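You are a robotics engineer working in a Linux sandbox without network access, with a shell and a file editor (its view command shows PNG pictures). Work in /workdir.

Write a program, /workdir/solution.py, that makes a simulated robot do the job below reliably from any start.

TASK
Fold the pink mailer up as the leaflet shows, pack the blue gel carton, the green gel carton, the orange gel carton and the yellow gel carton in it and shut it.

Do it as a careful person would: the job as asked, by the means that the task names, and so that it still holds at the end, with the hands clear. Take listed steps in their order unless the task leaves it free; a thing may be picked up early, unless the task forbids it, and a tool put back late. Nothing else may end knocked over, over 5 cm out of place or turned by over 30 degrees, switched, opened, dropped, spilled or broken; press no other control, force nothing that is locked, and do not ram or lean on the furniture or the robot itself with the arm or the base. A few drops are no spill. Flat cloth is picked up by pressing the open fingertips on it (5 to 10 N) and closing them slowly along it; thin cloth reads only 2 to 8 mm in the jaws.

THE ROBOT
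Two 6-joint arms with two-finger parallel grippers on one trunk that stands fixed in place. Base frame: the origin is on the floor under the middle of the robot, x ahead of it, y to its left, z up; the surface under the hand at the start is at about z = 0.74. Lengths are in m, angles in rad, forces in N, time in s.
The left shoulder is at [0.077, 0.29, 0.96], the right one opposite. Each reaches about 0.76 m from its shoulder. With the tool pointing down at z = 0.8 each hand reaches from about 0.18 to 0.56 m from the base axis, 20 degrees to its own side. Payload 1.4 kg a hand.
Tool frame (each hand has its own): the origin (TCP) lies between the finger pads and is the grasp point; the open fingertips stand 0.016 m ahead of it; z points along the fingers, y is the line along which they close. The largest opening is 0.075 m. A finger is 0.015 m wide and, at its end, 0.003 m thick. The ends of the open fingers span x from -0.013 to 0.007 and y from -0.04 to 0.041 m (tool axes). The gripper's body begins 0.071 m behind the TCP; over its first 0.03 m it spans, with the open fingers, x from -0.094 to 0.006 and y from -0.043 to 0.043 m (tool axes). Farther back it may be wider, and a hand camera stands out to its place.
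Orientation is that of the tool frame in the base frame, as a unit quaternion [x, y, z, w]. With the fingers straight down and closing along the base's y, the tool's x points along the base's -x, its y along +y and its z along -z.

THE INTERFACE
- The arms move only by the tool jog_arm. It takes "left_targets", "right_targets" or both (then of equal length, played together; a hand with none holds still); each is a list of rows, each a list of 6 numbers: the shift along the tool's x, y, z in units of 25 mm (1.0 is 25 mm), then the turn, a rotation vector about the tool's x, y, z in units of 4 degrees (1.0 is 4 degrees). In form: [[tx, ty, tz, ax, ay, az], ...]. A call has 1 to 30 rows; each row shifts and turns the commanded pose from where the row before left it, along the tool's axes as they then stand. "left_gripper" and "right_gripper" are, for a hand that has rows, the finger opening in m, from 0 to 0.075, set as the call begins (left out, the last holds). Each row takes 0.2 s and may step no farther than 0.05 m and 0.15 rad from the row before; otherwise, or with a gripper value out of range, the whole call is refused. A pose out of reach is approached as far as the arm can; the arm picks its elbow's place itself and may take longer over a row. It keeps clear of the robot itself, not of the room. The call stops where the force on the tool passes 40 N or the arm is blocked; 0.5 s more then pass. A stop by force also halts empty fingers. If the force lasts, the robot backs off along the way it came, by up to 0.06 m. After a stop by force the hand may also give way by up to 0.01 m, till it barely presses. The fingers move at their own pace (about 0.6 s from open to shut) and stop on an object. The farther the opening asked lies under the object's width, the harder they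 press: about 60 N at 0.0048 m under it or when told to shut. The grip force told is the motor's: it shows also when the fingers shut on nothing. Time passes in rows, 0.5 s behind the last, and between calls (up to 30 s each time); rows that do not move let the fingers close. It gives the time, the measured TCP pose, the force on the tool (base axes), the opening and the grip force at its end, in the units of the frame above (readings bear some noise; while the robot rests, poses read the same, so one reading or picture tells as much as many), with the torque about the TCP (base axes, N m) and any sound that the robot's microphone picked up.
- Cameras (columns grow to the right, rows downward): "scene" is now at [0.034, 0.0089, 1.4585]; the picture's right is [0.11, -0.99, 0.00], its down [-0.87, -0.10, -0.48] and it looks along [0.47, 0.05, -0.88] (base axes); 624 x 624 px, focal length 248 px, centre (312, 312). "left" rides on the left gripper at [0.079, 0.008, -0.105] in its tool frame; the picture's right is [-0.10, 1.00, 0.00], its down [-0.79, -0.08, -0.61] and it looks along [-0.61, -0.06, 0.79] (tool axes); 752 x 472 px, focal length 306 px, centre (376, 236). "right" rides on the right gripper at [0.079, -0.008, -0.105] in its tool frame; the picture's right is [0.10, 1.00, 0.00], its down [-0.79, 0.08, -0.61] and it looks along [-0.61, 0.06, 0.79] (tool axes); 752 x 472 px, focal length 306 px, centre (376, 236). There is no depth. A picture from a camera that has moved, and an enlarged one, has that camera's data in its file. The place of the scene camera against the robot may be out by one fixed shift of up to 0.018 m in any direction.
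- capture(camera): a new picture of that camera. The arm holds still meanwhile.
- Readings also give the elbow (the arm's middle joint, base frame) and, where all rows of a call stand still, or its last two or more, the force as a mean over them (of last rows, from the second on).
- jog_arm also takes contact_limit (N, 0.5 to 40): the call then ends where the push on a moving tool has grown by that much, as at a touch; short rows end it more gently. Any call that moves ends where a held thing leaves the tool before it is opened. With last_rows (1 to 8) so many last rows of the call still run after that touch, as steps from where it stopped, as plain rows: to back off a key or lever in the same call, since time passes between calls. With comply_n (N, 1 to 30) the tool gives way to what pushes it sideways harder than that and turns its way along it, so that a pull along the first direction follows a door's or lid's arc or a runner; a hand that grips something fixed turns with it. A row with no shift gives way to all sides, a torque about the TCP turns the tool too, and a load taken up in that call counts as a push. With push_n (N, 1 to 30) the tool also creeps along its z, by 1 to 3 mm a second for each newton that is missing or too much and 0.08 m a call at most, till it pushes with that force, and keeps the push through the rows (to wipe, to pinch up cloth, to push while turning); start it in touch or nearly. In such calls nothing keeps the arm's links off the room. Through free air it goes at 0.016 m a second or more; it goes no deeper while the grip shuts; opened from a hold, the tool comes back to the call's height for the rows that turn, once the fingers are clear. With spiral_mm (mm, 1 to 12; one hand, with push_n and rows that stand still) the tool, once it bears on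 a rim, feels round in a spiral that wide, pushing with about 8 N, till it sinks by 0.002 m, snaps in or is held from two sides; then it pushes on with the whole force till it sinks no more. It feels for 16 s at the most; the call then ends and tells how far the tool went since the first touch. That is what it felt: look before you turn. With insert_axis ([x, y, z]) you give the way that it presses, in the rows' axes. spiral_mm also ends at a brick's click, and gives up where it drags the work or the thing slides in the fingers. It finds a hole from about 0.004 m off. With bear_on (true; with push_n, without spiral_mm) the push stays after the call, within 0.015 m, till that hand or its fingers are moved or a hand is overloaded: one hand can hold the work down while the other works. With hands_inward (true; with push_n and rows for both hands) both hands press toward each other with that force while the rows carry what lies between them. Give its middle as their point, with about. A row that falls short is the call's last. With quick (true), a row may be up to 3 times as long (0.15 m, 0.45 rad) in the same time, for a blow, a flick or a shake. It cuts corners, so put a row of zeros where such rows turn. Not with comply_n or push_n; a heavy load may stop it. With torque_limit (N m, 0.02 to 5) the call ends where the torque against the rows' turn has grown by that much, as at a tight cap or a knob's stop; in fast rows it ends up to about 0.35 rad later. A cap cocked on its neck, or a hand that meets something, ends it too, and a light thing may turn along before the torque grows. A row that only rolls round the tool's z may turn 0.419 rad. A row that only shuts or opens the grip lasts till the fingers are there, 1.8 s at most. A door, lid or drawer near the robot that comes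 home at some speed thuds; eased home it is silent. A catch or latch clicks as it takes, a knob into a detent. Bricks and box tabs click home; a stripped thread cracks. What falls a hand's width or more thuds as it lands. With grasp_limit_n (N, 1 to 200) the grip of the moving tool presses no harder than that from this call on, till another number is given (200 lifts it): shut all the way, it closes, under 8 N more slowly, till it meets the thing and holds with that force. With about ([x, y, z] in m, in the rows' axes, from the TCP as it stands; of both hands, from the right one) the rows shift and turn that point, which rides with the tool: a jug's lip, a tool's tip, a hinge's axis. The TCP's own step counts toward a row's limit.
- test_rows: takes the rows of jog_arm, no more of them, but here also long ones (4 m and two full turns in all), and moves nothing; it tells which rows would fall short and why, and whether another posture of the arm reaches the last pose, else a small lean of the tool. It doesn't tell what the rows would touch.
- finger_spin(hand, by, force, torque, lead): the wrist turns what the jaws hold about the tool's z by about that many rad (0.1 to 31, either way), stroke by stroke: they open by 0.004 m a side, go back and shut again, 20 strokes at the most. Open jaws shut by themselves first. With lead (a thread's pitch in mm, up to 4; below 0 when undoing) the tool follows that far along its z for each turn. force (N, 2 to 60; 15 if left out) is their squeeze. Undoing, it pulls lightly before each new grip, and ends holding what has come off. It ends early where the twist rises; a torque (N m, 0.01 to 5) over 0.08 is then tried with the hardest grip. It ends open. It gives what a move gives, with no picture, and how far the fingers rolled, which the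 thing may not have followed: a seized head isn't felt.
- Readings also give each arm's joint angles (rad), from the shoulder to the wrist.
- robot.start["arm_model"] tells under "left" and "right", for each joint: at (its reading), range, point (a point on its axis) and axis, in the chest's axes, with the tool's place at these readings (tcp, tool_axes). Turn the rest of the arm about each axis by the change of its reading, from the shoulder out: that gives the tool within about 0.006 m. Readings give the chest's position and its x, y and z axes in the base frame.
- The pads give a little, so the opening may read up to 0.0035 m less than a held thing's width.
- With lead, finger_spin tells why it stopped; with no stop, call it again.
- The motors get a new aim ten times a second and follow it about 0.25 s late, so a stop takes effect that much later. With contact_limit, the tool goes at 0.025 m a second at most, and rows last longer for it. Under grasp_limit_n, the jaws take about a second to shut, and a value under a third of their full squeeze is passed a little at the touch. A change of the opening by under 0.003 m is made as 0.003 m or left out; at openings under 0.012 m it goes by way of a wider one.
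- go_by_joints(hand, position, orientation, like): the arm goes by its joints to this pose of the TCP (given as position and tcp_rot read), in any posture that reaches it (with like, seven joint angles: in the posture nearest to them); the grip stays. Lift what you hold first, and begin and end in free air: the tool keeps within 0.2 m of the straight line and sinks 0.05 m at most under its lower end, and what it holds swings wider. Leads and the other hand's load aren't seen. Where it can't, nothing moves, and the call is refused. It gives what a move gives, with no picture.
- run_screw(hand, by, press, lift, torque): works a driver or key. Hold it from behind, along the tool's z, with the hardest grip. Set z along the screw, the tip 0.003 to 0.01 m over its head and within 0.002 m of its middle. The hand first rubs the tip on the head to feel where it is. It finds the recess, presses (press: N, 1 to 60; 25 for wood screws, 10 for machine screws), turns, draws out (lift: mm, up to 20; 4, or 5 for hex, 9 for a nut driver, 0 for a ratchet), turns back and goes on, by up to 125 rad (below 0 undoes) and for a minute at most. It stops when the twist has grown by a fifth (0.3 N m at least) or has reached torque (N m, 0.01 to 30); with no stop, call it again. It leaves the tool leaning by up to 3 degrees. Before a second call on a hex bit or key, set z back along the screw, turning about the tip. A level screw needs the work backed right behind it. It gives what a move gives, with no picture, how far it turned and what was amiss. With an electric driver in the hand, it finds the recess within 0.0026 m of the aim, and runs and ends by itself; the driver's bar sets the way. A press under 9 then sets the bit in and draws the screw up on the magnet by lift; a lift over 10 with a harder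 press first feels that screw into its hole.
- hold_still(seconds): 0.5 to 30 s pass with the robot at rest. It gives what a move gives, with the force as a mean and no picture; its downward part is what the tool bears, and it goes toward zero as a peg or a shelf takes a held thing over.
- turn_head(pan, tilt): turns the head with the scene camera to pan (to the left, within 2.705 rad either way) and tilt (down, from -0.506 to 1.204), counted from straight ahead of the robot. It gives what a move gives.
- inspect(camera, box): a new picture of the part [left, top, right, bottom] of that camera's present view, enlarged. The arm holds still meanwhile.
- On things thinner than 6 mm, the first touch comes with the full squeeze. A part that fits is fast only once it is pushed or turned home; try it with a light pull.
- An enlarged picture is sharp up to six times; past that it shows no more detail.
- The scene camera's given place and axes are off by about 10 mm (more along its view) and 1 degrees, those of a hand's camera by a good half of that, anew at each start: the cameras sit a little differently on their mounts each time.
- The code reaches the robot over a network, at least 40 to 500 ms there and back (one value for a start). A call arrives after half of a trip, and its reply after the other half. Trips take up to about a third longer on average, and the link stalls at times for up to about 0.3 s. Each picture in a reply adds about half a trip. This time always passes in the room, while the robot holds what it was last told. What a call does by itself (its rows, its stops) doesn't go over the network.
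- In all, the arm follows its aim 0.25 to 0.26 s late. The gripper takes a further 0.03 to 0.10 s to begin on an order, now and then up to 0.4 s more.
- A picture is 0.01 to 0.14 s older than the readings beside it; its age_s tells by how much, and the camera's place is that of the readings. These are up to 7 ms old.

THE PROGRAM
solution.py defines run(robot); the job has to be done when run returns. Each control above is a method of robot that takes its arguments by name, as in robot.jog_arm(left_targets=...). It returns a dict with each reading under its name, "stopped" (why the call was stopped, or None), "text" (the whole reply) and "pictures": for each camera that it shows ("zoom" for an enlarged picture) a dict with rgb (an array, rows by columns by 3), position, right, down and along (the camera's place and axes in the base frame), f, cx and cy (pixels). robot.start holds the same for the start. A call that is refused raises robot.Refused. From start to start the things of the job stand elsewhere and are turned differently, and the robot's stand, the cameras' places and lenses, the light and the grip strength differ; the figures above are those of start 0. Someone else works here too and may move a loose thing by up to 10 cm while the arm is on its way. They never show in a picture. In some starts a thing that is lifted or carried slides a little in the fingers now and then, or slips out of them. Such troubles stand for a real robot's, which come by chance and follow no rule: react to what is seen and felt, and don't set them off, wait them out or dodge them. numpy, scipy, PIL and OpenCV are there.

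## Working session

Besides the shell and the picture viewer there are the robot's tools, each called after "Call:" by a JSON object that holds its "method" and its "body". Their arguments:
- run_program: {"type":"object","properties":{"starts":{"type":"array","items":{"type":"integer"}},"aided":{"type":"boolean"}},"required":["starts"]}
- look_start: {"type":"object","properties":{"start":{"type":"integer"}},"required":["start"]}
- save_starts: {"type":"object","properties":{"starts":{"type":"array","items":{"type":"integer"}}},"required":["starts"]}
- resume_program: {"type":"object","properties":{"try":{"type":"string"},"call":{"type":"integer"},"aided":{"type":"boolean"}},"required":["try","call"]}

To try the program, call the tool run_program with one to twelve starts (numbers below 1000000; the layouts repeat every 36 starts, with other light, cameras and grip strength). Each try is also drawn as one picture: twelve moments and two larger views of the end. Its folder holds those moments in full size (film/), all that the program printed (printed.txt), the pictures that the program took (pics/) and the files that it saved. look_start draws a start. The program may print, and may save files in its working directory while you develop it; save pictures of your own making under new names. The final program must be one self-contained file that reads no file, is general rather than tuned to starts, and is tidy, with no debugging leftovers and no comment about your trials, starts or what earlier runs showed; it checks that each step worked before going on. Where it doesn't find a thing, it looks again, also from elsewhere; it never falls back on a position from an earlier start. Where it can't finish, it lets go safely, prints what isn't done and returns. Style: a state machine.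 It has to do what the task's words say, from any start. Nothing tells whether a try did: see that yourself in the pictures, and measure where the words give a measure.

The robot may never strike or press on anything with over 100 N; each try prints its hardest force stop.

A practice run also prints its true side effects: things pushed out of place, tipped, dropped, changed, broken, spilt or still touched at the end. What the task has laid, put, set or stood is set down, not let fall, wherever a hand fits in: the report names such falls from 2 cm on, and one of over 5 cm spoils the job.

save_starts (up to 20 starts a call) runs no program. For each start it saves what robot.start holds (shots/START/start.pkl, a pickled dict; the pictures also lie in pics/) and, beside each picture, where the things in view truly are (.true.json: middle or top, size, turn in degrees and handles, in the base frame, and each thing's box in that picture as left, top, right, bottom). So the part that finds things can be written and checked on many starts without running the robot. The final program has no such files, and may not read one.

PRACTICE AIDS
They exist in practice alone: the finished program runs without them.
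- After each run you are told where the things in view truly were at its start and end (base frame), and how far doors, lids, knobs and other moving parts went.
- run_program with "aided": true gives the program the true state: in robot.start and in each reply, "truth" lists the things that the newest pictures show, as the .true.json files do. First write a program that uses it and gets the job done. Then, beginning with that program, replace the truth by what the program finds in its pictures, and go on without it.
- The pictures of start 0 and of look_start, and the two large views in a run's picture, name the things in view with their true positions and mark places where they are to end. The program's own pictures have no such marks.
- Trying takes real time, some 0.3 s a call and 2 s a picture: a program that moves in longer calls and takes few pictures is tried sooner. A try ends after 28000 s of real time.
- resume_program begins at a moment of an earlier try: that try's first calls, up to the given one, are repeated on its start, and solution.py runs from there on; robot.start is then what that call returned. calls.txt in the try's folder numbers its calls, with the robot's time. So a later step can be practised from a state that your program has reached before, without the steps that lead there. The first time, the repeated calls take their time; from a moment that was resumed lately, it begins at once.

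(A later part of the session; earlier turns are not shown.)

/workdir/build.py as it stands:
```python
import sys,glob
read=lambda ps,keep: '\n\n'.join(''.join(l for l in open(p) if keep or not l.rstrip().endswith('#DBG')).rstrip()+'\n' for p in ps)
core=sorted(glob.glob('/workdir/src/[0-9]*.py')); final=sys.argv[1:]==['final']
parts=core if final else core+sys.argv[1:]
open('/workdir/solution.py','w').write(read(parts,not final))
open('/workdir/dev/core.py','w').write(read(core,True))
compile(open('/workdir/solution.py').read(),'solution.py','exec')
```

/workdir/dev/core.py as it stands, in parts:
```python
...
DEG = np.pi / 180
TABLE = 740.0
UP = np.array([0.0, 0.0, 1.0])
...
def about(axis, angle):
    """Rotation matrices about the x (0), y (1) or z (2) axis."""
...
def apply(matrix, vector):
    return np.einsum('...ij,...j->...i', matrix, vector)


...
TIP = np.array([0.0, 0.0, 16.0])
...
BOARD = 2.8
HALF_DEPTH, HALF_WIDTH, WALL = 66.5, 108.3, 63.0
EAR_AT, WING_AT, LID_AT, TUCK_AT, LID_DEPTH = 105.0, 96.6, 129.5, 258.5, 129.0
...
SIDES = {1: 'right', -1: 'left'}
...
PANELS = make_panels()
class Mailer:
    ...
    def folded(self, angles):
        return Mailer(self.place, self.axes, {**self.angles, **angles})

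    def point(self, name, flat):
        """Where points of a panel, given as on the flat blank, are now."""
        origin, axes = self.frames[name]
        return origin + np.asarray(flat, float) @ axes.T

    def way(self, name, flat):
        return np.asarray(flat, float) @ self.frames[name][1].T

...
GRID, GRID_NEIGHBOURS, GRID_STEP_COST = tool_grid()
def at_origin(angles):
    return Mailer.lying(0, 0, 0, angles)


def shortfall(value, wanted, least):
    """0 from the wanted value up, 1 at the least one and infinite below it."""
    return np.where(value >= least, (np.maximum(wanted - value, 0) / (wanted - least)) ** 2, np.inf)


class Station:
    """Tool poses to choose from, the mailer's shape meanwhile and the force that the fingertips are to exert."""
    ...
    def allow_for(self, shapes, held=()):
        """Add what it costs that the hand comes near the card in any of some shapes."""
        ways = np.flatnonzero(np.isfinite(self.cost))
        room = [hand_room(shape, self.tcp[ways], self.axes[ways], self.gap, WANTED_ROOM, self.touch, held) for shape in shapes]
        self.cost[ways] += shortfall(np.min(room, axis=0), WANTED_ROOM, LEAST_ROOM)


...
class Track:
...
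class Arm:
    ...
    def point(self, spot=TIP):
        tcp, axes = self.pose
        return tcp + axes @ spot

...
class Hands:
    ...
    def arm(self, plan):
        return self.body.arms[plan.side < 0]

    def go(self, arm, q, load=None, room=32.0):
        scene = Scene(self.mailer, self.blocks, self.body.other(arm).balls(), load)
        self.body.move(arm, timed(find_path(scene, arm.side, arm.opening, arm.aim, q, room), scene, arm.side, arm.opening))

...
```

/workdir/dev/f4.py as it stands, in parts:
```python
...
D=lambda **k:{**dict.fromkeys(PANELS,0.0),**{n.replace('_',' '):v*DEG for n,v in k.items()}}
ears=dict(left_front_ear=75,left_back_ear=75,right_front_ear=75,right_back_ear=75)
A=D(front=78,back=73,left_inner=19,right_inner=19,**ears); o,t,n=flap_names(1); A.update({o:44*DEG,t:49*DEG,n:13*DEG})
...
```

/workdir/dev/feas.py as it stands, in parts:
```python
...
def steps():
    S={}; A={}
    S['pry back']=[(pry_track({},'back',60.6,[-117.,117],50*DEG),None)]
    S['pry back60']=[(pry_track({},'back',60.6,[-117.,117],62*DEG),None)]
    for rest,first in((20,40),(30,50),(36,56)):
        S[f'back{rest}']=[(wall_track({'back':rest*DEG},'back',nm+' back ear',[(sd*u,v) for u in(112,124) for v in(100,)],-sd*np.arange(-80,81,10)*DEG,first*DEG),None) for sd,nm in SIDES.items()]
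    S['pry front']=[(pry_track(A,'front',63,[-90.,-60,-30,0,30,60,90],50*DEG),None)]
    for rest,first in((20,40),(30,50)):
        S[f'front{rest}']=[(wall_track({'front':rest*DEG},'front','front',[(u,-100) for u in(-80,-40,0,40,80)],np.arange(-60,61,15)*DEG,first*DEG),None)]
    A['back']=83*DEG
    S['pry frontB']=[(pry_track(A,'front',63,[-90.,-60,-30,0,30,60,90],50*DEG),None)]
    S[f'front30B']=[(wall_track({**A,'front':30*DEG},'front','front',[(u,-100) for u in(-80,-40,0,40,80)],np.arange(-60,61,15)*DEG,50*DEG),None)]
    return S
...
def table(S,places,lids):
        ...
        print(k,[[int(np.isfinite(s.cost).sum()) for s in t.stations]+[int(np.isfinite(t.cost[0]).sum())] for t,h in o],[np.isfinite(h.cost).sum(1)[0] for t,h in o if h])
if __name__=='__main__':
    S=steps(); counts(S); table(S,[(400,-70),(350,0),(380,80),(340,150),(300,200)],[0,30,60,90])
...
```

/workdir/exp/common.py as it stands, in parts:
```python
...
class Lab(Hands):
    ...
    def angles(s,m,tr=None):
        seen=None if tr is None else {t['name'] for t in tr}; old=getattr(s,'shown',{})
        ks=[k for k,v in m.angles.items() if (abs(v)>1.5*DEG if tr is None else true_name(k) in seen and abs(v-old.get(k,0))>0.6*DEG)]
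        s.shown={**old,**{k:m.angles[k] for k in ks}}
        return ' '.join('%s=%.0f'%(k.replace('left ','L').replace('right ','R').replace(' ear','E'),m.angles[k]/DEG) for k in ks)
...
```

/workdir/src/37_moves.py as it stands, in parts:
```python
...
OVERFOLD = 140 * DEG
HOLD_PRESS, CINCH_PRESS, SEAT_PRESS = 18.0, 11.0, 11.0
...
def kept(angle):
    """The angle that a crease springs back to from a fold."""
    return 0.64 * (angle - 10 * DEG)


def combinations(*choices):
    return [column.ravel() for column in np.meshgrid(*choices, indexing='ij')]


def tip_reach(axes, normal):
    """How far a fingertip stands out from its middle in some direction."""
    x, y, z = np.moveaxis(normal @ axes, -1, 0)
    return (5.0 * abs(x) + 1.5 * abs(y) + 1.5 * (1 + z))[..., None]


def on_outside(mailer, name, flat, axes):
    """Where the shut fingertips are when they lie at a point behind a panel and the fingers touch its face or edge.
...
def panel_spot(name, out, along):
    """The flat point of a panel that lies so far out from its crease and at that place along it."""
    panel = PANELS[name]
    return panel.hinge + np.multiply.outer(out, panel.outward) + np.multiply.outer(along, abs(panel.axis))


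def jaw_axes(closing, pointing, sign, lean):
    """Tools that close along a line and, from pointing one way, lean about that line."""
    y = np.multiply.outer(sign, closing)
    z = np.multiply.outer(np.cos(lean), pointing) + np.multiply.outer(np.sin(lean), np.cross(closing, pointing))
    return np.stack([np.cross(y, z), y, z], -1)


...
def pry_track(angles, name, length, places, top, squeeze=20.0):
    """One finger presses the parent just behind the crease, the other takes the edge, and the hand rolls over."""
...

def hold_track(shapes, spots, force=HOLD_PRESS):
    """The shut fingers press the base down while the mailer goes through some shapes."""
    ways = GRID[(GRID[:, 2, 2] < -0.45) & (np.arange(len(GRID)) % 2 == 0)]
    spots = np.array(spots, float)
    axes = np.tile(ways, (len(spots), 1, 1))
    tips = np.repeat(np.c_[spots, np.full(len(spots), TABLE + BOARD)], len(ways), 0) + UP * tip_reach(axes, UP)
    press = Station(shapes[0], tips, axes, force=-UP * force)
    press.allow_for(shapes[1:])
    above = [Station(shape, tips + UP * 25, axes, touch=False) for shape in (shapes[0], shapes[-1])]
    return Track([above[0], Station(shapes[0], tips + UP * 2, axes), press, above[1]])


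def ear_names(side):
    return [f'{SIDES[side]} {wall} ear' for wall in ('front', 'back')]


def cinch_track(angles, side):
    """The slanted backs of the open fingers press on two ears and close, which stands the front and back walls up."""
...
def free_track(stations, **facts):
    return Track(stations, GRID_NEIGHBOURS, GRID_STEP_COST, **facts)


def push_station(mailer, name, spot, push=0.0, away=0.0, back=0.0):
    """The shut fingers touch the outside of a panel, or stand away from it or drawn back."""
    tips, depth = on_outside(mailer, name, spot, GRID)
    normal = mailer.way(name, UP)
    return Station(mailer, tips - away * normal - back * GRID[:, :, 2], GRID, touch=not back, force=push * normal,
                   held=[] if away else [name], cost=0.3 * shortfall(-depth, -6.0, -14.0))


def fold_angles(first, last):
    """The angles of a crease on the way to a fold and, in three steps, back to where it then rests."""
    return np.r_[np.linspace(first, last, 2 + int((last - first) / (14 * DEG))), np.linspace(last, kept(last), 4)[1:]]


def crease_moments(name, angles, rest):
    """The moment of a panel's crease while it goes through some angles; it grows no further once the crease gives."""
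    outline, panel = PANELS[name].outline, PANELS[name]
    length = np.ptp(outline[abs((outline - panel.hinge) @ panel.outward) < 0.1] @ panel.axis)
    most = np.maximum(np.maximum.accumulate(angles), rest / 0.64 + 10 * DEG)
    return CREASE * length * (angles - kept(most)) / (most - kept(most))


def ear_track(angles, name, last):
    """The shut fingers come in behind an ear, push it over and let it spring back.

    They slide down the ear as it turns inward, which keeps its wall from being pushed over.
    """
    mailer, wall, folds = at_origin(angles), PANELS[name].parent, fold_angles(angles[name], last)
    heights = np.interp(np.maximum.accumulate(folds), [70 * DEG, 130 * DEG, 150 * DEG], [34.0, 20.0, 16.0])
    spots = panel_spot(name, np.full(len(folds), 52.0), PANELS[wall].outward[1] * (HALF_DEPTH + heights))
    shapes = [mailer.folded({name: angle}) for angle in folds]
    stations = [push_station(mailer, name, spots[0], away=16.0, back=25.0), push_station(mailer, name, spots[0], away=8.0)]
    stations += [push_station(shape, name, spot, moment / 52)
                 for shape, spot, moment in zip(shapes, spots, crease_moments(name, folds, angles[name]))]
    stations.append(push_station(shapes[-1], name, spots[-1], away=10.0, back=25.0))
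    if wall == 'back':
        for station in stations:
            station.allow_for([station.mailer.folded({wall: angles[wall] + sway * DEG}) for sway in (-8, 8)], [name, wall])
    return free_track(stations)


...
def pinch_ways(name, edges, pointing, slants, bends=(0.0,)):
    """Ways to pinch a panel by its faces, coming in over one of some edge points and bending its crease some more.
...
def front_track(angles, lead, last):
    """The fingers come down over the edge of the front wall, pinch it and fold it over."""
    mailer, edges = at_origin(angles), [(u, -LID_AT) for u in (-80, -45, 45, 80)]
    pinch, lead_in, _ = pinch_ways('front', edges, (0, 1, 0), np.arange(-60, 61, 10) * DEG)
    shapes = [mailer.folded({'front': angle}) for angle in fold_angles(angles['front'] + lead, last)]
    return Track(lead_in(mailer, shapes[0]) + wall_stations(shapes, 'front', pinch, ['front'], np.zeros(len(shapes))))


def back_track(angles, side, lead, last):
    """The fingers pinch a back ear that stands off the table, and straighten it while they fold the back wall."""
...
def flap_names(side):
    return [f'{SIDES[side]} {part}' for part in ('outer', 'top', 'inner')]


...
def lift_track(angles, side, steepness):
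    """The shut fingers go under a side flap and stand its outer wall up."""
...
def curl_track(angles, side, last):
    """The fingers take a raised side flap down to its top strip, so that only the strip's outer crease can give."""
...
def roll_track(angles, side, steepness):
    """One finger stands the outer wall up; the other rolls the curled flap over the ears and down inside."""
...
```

```bash
cd /workdir; for r in 027 028 031; do echo "## $r"; awk '/^def steps/,0' runs/${r}_start7/solution.py; grep -v "^ at" runs/${r}_start7/printed.txt | cut -c1-170 | head -32; done; cat dev/fmap.py | head -40
```

```text
## 027
def steps(lab):
    A=lambda:lab.mailer.angles
    lab.clear({'front':83})
    p,=lab.pick([(pry_track(A(),'left back ear',62.2,[85.,92,100],48*DEG,15),None)]); lab.pry(p); lab.clear({'left back ear':25})
    lab.overfold(*lab.pick([(back_track(A(),-1,0,62*DEG),None)])); lab.clear({'back':30,'left back ear':15})
    lab.overfold(*lab.pick([(back_track(A(),sd,ld*DEG,135*DEG),None) for sd in SIDES for ld in(0,20)])); lab.clear({'back':83})
seen [401. -66.] lid 20.0  t 123.2
seen [401. -66.] lid 20.0  t 123.2
plan right cost 0.24 tip [-134.1   85.     2.1] z [ 0.4  3.8 -9.2] x [ 0.2 -9.2 -3.8]
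 shut    r t151 gap 61.2 lag -4 -5 -2 rot -1 1 0 F -2 0 24 | front=84 | moved -1 -1 1 -0
 roll    r t154 gap 60.0 lag -2 -6 -3 rot -1 -0 0 F -2 3 20 | front=84 LbackE=17 | moved -1 -1 1 -0
TROUBLE the arm was stopped: stopped in row 11 (right hand): the arm was blocked (hand on something outside); the commanded pose is now the measured one
## 028
def steps(lab):
    A=lambda:lab.mailer.angles
    lab.clear({'front':83})
    p,=lab.pick([(pry_track(A(),'left back ear',62.2,[85.,92,100],48*DEG,12),None)]); lab.pry(p); lab.clear({'left back ear':25})
    lab.overfold(*lab.pick([(back_track(A(),-1,0,62*DEG),None)])); lab.clear({'back':30,'left back ear':15})
    lab.overfold(*lab.pick([(back_track(A(),sd,ld*DEG,135*DEG),None) for sd in SIDES for ld in(0,20)])); lab.clear({'back':83})
seen [401. -66.] lid 20.0  t 123.2
seen [401. -66.] lid 20.0 front=83 guessed ['front'] t 123.2
plan right cost 0.21 tip [-134.1   85.     2.1] z [ 0.4  3.8 -9.2] x [ 0.2 -9.2 -3.8]
 shut    r t151 gap 60.0 lag -5 -2 1 rot -0 1 0 F -2 0 16 | front=84 | moved -1 0 1 0
 roll    r t155 gap 58.5 lag -3 -1 1 rot 0 0 0 F -3 4 13 | front=84 LbackE=17 | moved -1 0 1 0
 roll    r t158 gap 56.6 lag -1 1 0 rot 0 -0 0 F -2 4 11 | front=84 LbackE=34 | moved -1 0 1 0
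 roll    r t161 gap 53.6 lag -2 1 0 rot 0 -0 0 F -0 1 12 | front=84 LbackE=50 | moved -1 0 1 1
 off     r t174 gap 56.6 lag -1 -0 -3 rot -0 -0 -0 F -1 7 -4 | front=84 LbackE=27 | moved 0 0 1 0
seen [401. -66.] lid 20.0 front=84 LbackE=25 guessed ['left back ear'] t 179.6
plan left cost 0.37 tip [-128.2   87.    40.2] z [ 4.3 -5.  -7.5] x [-2.5 -8.7  4.3] bend [50 50 60 70 70 60 40 20 30 50 60 60 60]
 pinch   l t195 gap 2.3 lag 0 -1 1 rot -0 -0 0 F -3 -6 1 | front=83 LbackE=59 | moved 1 1 3 2
 fold 12 l t198 gap 2.3 lag -2 2 -6 rot 0 1 0 F -1 -0 10 | front=83 back=13 LbackE=70 | moved 1 2 1 2
 fold 37 l t201 gap 2.3 lag -4 -0 -4 rot -0 1 0 F 2 4 10 | front=83 back=38 LbackE=59 | moved 1 2 -0 2
 fold 62 l t206 gap 2.3 lag -3 -1 -3 rot 0 1 0 F -0 -1 14 | front=83 back=62 LbackE=17 | moved 1 2 1 2
 held    l t216 gap 2.3 lag -3 -0 -3 rot 0 1 0 F 0 -1 14 | front=83 back=62 LbackE=17 | moved 1 2 1 2
 fold 43 l t220 gap 2.3 lag -4 -1 -4 rot -0 1 0 F -4 -2 12 | front=83 back=43 LbackE=48 | moved 1 2 1 2
 fold 33 l t223 gap 2.3 lag -0 -2 -2 rot -0 -0 0 F -4 -4 0 | front=83 back=34 LbackE=58 | moved 1 -0 1 2
 off     l t226 gap 30.0 lag -2 -1 -3 rot -0 0 0 F 4 4 -3 | front=83 back=30 LbackE=36 | moved 3 -2 1 4
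seen [400. -70.] lid 24.0 front=83 back=30 LbackE=15 guessed ['back', 'left back ear'] t 231.3
TROUBLE no plan
## 031
def steps(lab):
    A=lambda:lab.mailer.angles
    lab.clear({'front':83,'back':80})
    lab.drag_to(380,0,0); lab.clear()
    for sd,nm in SIDES.items():
        n=nm+' inner'
        p,=lab.pick([(pry_track(A(),n,63.6,[-35.,35],40*DEG,15),None)]); lab.pry(p); lab.clear({n:19})
    for wall,v in(('back',1),('front',-1)):
      for sd,nm in SIDES.items():
        n=f'{nm} {wall} ear'
        t=stroke_track(A(),n,52.,v*92.,132*DEG)
        h=hold_track(shapes_of(t),grid([-70,-35,0,35,70],[-30,0,30]))
        lab.stroke(*lab.pick([(t,h)])); lab.clear({n:78})
    for sd,nm in SIDES.items():
        n=nm+' inner'
        opts=[]
        for e in(48,38):
            t=roll_track(A(),sd,e*DEG); opts.append((t,hold_track(shapes_of(t),grid([-sd*80,-sd*50,-sd*20],[-30,0,30]))))
        lab.roll(*lab.pick(opts)); lab.clear({n:90,nm+' top':90,nm+' outer':90})
        break
seen [404. -75.] lid 24.0  t 297.0
seen [404. -75.] lid 24.0 front=83 back=80 guessed ['front', 'back'] t 297.0
 pinch   l t317 gap 2.3 lag -2 -0 -1 rot 0 0 -0 F -4 -1 4 | RfrontE=-1 LfrontE=-1 LbackE=1 | moved 0 0 1 -0
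 dragged l t329 gap 30.4 lag -0 0 2 rot -0 0 0 F -2 -1 3 | front=81 back=76 | moved 1 1 -0 0
seen [381.  -1.] lid 0.0 front=81 back=76 t 337.7
plan right cost 0.09 tip [207.9 -35.    1.4] z [-0.4  2.6 -9.7] x [-0.1 -9.7 -2.6]
 shut    r t363 gap 66.5 lag 4 -0 0 rot 0 -1 -0 F 2 1 -22 | RbackE=-1 Rwing=1 | moved 1 -0 1 0
 roll    r t366 gap 66.1 lag 1 -0 1 rot -0 -0 -0 F 2 0 -15 | Rtop=4 Rinner=10 | moved 1 -0 1 0
 roll    r t369 gap 65.4 lag -1 -1 0 rot -0 1 -0 F 1 0 -11 | Rtop=7 Rinner=22 | moved 1 -0 1 0
 roll    r t372 gap 58.5 lag -0 -1 -1 rot -0 0 -0 F -0 0 -10 | Rtop=3 Rinner=40 | moved 0 0 1 0
 off     r t384 gap 58.1 lag 1 -1 -1 rot -0 -0 0 F -2 -1 2 | Rtop=-0 Rinner=19 | moved 0 0 -0 0
seen [381.  -1.] lid 0.0 front=81 back=76 Rinner=19 guessed ['right inner'] t 388.5
TROUBLE no plan
import sys,time; sys.path.insert(0,'/workdir/dev')
from feas import *
S=steps()
A={}
S['pry left']=[(pry_track({},'left inner',60.8,[-54.,-10,10,54],40*DEG),None)]
S['pry right']=[(pry_track({},'right inner',60.8,[-54.,-10,10,54],40*DEG),None)]
names=list(S)
print(' '*18,' '.join(f'{n.replace("left","L").replace("right","R").replace("front","F").replace("back","B").replace(" ","")[:7]:>7s}' for n in names))
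for x,y in eval(sys.argv[1]):
  for lid in eval(sys.argv[2]):
    m=Mailer.lying(x,y,(lid-90)*DEG); t0=time.time(); row=[]
    for n in names:
        b=best(S[n],m); row.append('   -   ' if b is None else f'{b[0]:6.2f}{"LR"[b[1]<0]}')
    print(f'{x:4d}{y:5d} lid{lid:4d} ',' '.join(row),f'{time.time()-t0:.1f}s',flush=True)
```

```bash
cd /workdir; python3 - <<'E'
p='src/37_moves.py'; s=open(p).read()
a=s.index("def hold_track("); b=s.index("def ear_names(")
s=s[:a]+'''def hold_track(shapes, spots):
    """The shut fingers press on the base, or across the top of a double wall, while the mailer takes some shapes."""
    spots = np.array(spots, float)
    ways = GRID[(GRID[:, 2, 2] < -0.45) & (np.arange(len(GRID)) % 2 == 0)]
    if spots[0, 2] > WALL:
        ways = GRID[(GRID[:, 2, 2] < -0.75) & (abs(GRID[:, 0, 0]) > 0.7) & (abs(GRID[:, 2, 0]) < 0.45)]
    axes = np.tile(ways, (len(spots), 1, 1))
    tips = np.repeat(spots + UP * TABLE, len(ways), 0) + UP * tip_reach(axes, UP)
    held = flap_names(1) + flap_names(-1) + ear_names(1) + ear_names(-1) if spots[0, 2] > WALL else []
    press = Station(shapes[0], tips, axes, force=-UP * HOLD_PRESS, held=held, cost=2 * axes[:, 2, 0] ** 2 * bool(held))
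    press.allow_for(shapes[1:], held)
    above = [Station(shape, tips + UP * 25, axes, touch=False) for shape in (shapes[0], shapes[-1])]
    return Track([above[0], Station(shapes[0], tips + UP * 2, axes, held=held), press, above[1]])


'''+s[b:]
s=s.replace('''def push_station(mailer, name, spot, push=0.0, away=0.0, back=0.0):
    """The shut fingers touch the outside of a panel, or stand away from it or drawn back."""
    tips, depth = on_outside(mailer, name, spot, GRID)
    normal = mailer.way(name, UP)
    return Station(mailer, tips - away * normal - back * GRID[:, :, 2], GRID, touch=not back, force=push * normal,
                   held=[] if away else [name], cost=0.3 * shortfall(-depth, -6.0, -14.0))
''','''def push_station(mailer, name, spot, moments=None, away=0.0, back=0.0, deepest=14.0):
    """The shut fingers touch the outside of a panel and bend some creases, or stand away from it or drawn back."""
    tips, depth = on_outside(mailer, name, spot, GRID)
    force = np.zeros(3)
    if moments:
        rates = [np.cross(mailer.way(crease, PANELS[crease].axis), mailer.point(name, spot) - mailer.point(crease, PANELS[crease].hinge))
                 for crease in moments]
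        force = np.linalg.lstsq(rates, list(moments.values()), rcond=None)[0]
        force = force if len(moments) > 1 else mailer.way(name, UP) * (force @ force) / (force @ mailer.way(name, UP) + 1e-9)
    return Station(mailer, tips - away * mailer.way(name, UP) - back * GRID[:, :, 2], GRID, touch=not back, force=force,
                   held=[] if away else [name], cost=0.3 * shortfall(-depth, -0.4 * deepest, -deepest))


def stroke_stations(shapes, name, spots, moments, deepest=14.0):
    """The shut fingers come to a panel, push it through some shapes and go away."""
    return ([push_station(shapes[0], name, spots[0], away=16.0, back=25.0), push_station(shapes[0], name, spots[0], away=8.0)]
            + [push_station(*each[:1], name, *each[1:], deepest=deepest) for each in zip(shapes, spots, moments)]
            + [push_station(shapes[-1], name, spots[-1], away=10.0, back=25.0)])
''')
s=s.replace('''    stations = [push_station(mailer, name, spots[0], away=16.0, back=25.0), push_station(mailer, name, spots[0], away=8.0)]
    stations += [push_station(shape, name, spot, moment / 52)
                 for shape, spot, moment in zip(shapes, spots, crease_moments(name, folds, angles[name]))]
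    stations.append(push_station(shapes[-1], name, spots[-1], away=10.0, back=25.0))
''','''    stations = stroke_stations(shapes, name, spots, [{name: moment} for moment in crease_moments(name, folds, angles[name])])
''')
s+='''

def pinched_stations(shapes, name, pinch, cost=0.0, forces=None, centres=None):
    """The fingers come over a standing panel, pinch it, take it through some shapes and let go."""
    stations = [Station(shapes[0], *pinch(shapes[0], -30.0), 30.0, touch=False, cost=cost),
                Station(shapes[0], *pinch(shapes[0]), 30.0, held=[name])]
    for k, shape in enumerate(shapes):
        tips, axes = pinch(shape)
        push = {} if forces is None else dict(force=forces[k], spot=TIP + apply(np.swapaxes(axes, 1, 2), centres[k] - tips))
        stations.append(Station(shape, tips, axes, BOARD, held=[name], **push))
    return stations + [Station(shape, *pinch(shape), 30.0, held=[name]), Station(shape, *pinch(shape, -30.0), 30.0, touch=False)]


def wing_track(angles, side, last):
    """The fingers pinch a wing of the standing lid and fold it over."""
    mailer, name = at_origin(angles), f'{SIDES[side]} wing'
    edges = [(side * u, v) for u, v in ((138, 238), (150, 233), (150.6, 220), (150.6, 205))]
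    pinch = pinch_ways(name, edges, (0, -1, 0), -side * np.arange(0, 91, 7.5) * DEG)[0]
    flat = (pinch(mailer)[0] - mailer.frames[name][0]) @ mailer.frames[name][1]
    cost = shortfall(-(flat @ PANELS[name].normals.T - PANELS[name].offsets).max(1), 13.0, 7.0)
    return Track(pinched_stations([mailer.folded({name: angle}) for angle in fold_angles(angles[name], last)], name, pinch, cost))


def tuck_track(angles, lid, last):
    """The fingers pinch the tuck flap of the standing lid and fold it over, while the lid leans to some angle."""
    mailer, folds = at_origin(angles), fold_angles(angles['tuck'], last)
    pinch = pinch_ways('tuck', [(u, 315.0) for u in (-50, 0, 50)], (0, -1, 0), np.arange(-60, 61, 10) * DEG)[0]
    shapes = [mailer.folded({'tuck': angle, 'lid': angles['lid'] + lid * np.sin(np.pi / 2 * share)})
              for angle, share in zip(folds, np.clip((folds - kept(last)) / (last - kept(last)), 0, 1))]
    forces = [-moment / LID_DEPTH * shape.way('lid', UP) for shape, moment in zip(shapes, crease_moments('tuck', folds, angles['tuck']))]
    return Track(pinched_stations(shapes, 'tuck', pinch, 0.0, forces, [shape.point('lid', PANELS['lid'].hinge) for shape in shapes]))


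def tuck_in_track(angles, along):
    """A fingertip bends the tuck flap in and draws the lid down with it, till the flap is behind the front wall."""
    mailer, lid, lean = at_origin(angles), angles['lid'], np.pi / 2 - angles['back']
    tucks = np.r_[np.linspace(angles['tuck'], 110 * DEG, 4), np.array([110, 110, 110, 110, 110, 109, 106, 103, 99]) * DEG]
    lids = np.r_[[lid] * 3, np.linspace(lid + 5 * DEG, 71 * DEG + lean, 7), [71 * DEG + lean] * 3]
    shares = np.r_[np.ones(10), 0.7, 0.35, 0]
    moments = [{'lid': share * one, 'tuck': share * other} for share, one, other in
               zip(shares, crease_moments('lid', lids, lid), crease_moments('tuck', tucks, angles['tuck']))]
    shapes = [mailer.folded({'lid': one, 'tuck': other}) for one, other in zip(lids, tucks)]
    return free_track(stroke_stations(shapes, 'tuck', [panel_spot('tuck', 34.0, along)] * len(shapes), moments, 7.0))


def shut_track(angles):
    """The fingertips press the lid down."""
    mailer, shut = at_origin(angles), np.pi - angles['back']
    lids = np.r_[np.linspace(angles['lid'], shut + 2 * DEG, 5), shut + np.array([1, 0, -3]) * DEG]
    shapes = [mailer.folded({'lid': angle, 'tuck': 95 * DEG}) for angle in lids]
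    moments = [{'lid': 115.0 * push} for push in (1, 4, 5, 6, 10, 6, 2, 0)]
    return free_track(stroke_stations(shapes, 'lid', [panel_spot('lid', 115.0, 0.0)] * len(shapes), moments, 7.0))


CARTON = np.array([85.0, 36.0, 36.0])
CARTON_PLACES = [(69.0, 12 * DEG), (-69.0, -12 * DEG), (23.0, 0.0), (-23.0, 0.0)]
CARTON_GAP, CARTON_DEPTH = 54.0, 18.0


def pack_track(mailer, carton, place):
    """The fingers take a carton by its sides, and set it down in the mailer with its length from front to back."""
    shape, (across, tilt) = at_origin(mailer.angles), CARTON_PLACES[place]
    end, sign, lean, shift, twist = combinations([0, np.pi], [1, -1], np.arange(0, 57, 7) * DEG, [-12.0, 0.0, 12.0],
                                                 np.array([-24, -12, 0, 12, 24]) * DEG)
    grip = jaw_axes(np.array([0.0, 1.0, 0.0]), -UP, sign, -lean)
    spot = np.outer(shift, (1, 0, 0)) + UP * (CARTON[2] / 2 - CARTON_DEPTH) + 4 * np.sin(lean)[:, None] * UP
    lying = mailer.axes.T @ carton.axes @ about(2, end) @ about(0, twist)
    tips, axes = (carton.middle - mailer.place * (1, 1, 0)) @ mailer.axes + apply(lying, spot), lying @ grip
    cost = 2 * twist ** 2 + (shift / 30) ** 2 + 0.3 * lean ** 2
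    stations = [Station(shape, tips - 65 * axes[:, :, 2], axes, CARTON_GAP, touch=False, cost=cost),
                Station(shape, tips, axes, CARTON_GAP), Station(shape, tips + UP * 60, axes, CARTON[1], touch=False)]
    packed = about(1, -tilt) @ about(2, np.pi / 2)
    middle = np.array([across, -4.0, TABLE + BOARD + CARTON[2] / 2 * (np.cos(tilt) + abs(np.sin(tilt)))])
    tips, axes = middle + spot @ packed.T, packed @ grip
    stations += [Station(shape, tips + offset, axes, gap) for offset, gap in (
        ((0, -4, 75), CARTON[1]), ((0, 0, 30), CARTON[1]), ((0, 0, 0), CARTON[1] + 5), (-65 * axes[:, :, 2], CARTON[1] + 5))]
    return Track(stations, spot=spot, grip=grip)
'''
open(p,'w').write(s)
E
cat > src/38_steps.py <<'E'
# ---------------------------------------------------------------- the choices for each step
# A choice is a track for the working arm and, where the mailer has to be held, one for the other arm.


def with_holder(track, us, vs, height=BOARD):
    count = len(track.stations)
    shapes = [track.stations[k].mailer for k in (0, count // 3, count // 2, count - 5, count - 1)]
    return track, hold_track(shapes, [(u, v, height) for u in us for v in vs])


def on_wall(track, side):
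    return with_holder(track, [side * 104.5], [-48, -32, -16], WALL + 4.0)


def choices(step, side, name, angles):
    """The ways to do a step."""
    away = [-side * u for u in (70, 45, 20)], [-30, 0, 30]
    if step == 'pry front':
        return [(pry_track(angles, 'front', 63.0, [-90.0, -60, -30, 30, 60, 90], 45 * DEG), None)]
    if step == 'fold front':
        return [(front_track(angles, lead * DEG, OVERFOLD), None) for lead in (0, 15, 30, 45)]
    if step == 'pry ear':
        return [(pry_track(angles, ear_names(side)[1], 62.2, [85.0, 92, 100], 48 * DEG, 12.0), None)]
    if step == 'raise back':
        return [(back_track(angles, side, 0.0, 62 * DEG), None)]
    if step == 'fold back':
        return [(back_track(angles, side, lead * DEG, OVERFOLD - DEG), None) for lead in (0, 20)]
    if step == 'pry side':
        return [(pry_track(angles, flap_names(side)[2], 60.8, [-12.0, 0, 12], 40 * DEG, 15.0), None),
                (pry_track(angles, flap_names(side)[2], 63.6, [-35.0, 35], 40 * DEG, 15.0), None)]
    if step == 'fold ear':
        return [with_holder(ear_track(angles, name, 150 * DEG), [-70, -35, 0, 35, 70], [-30, 0, 30])]
    if step == 'lift side':
        return [with_holder(lift_track(angles, side, steepness), *away) for steepness in (1, 0.85)]
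    if step == 'curl side':
        return [with_holder(curl_track(angles, side, 76 * DEG), *away)]
    if step == 'roll first':
        upright, cinch = {**angles, 'front': 91 * DEG, 'back': 91 * DEG}, cinch_track(angles, -side)
        return [(roll_track(upright, side, steepness), cinch) for steepness in (1, 0.85)]
    if step == 'roll side':
        return [with_holder(roll_track(angles, side, steepness), *away) for steepness in (1, 0.85)]
    if step == 'fold wing':
        return [on_wall(wing_track(angles, side, 148 * DEG), -side)]
    if step == 'fold tuck':
        return [on_wall(track, side) for lid in (0, -12) for track in [tuck_track(angles, lid * DEG, 110 * DEG)] for side in SIDES]
    if step == 'tuck in':
        return [on_wall(tuck_in_track(angles, side * along), side) for side in SIDES for along in (30.0, 0.0)]
    return [(shut_track(angles), None)]
E
cat > dev/f5.py <<'E'
from feas import *
def sequence():
    A=dict.fromkeys(PANELS,0.0); out=[]
    def add(label,step,side=0,name=None,**after):
        out.append((label,step,side,name,dict(A))); A.update({k.replace('_',' '):v*DEG for k,v in after.items()})
    add('pryF','pry front',front=24); add('foldF','fold front',front=83)
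    for sd,nm in SIDES.items():
        keep=dict(A); e=nm+'_back_ear'; c=nm[0].upper()
        add('pryE'+c,'pry ear',sd,**{e:26}); add('raise'+c,'raise back',sd,**{e:36,'back':30}); add('foldB'+c,'fold back',sd); A.update(keep)
    A.update(front=81*DEG,back=77*DEG)
    for sd,nm in SIDES.items(): add('pryS'+nm[0].upper(),'pry side',sd,**{nm+'_inner':19})
    for w in('back','front'):
        for sd,nm in SIDES.items(): add('ear'+w[0].upper()+nm[0].upper(),'fold ear',sd,f'{nm} {w} ear',**{f'{nm}_{w}_ear':89})
    A.update(front=78*DEG,back=74*DEG); keep=dict(A)
    for first in(-1,1):
        A.update(keep)
        for sd in(first,-first):
            nm=SIDES[sd]; c=nm[0].upper()+'21'[sd==first]
            add('lift'+c,'lift side',sd,**{nm+'_outer':51}); add('curl'+c,'curl side',sd,**{nm+'_outer':45,nm+'_top':49,nm+'_inner':13})
            add('roll'+c,'roll first' if sd==first else 'roll side',sd,**{nm+'_outer':90,nm+'_top':80,nm+'_inner':100,'front':88,'back':88})
    out.append(('BOX',None,0,None,dict(A)))
    for sd,nm in SIDES.items(): add('wing'+nm[0].upper(),'fold wing',sd,**{nm+'_wing':88})
    add('tuck','fold tuck',tuck=64); add('tuckin','tuck in',lid=72,tuck=99); add('shut','shut')
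    return out
SEQ={s[0]:s for s in sequence()}
def opts(label): return choices(*SEQ[label][1:])
if __name__=='__main__':
    labels=[l for l in SEQ if l!='BOX' and any(l.startswith(p) for p in sys.argv[1].split(','))]
    S={}
    for l in labels: t=time.time(); S[l]=opts(l); print(l,'%.1fs'%(time.time()-t),[int(np.isfinite(t.cost[0]).sum()) for t,h in S[l]],end='; ')
    print(); table(S,eval(sys.argv[2]),eval(sys.argv[3]))
E
python3 build.py exp/common.py exp/a.py; cd dev; time python3 f5.py curl,wing,tuck,shut "[(380,0),(420,0),(420,100),(380,150)]" "[-20,0,20,45]"
```

```text
curlL1 0.2s [31]; curlR2 0.2s [19]; curlR1 0.2s [31]; curlL2 0.2s [19]; wingR 0.1s [47]; wingL 0.1s [47]; tuck 0.2s [50, 50, 50, 50]; tuckin 2.1s [1811, 1805, 1811, 1805]; shut 0.3s [1858]; 
                    curlL1  curlR2  curlR1  curlL2   wingR   wingL    tuck  tuckin    shut
 380    0 lid -20    0.21L    -      0.47R    -       -       -       -       -      0.00R 1.8s
 380    0 lid   0     -       -       -       -       -       -       -       -      0.00R 2.0s
 380    0 lid  20    0.47L    -      0.21R    -       -       -       -       -      0.00R 1.8s
 380    0 lid  45     -       -      0.49R    -       -       -       -       -      0.00R 1.7s
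 420    0 lid -20    1.16L    -       -       -       -       -       -       -      0.00R 2.6s
 420    0 lid   0     -       -       -       -       -       -       -       -      0.00R 2.1s
 420    0 lid  20     -       -      1.16R    -       -       -       -       -      0.00R 2.3s
 420    0 lid  45     -       -      0.24R    -       -       -       -       -      0.00R 2.0s
 420  100 lid -20    0.51L   0.91R    -       -       -       -      0.04R    -      0.00R 2.0s
 420  100 lid   0     -       -       -       -       -       -      0.05R    -      0.00R 2.3s
 420  100 lid  20     -       -       -       -       -       -       -       -      0.00R 2.0s
 420  100 lid  45    0.78L    -      0.07R    -       -       -       -       -      0.00R 1.7s
 380  150 lid -20    0.62L    -       -       -       -       -      0.02R    -      0.00R 1.8s
 380  150 lid   0     -       -       -       -       -       -      0.03R    -      0.00R 2.5s
 380  150 lid  20    0.75L    -       -       -       -       -       -       -      0.00R 1.8s
 380  150 lid  45     -       -      0.33R    -       -       -       -       -      0.00R 1.6s
real	0m36.215s
user	0m53.899s
sys	0m0.397s
```

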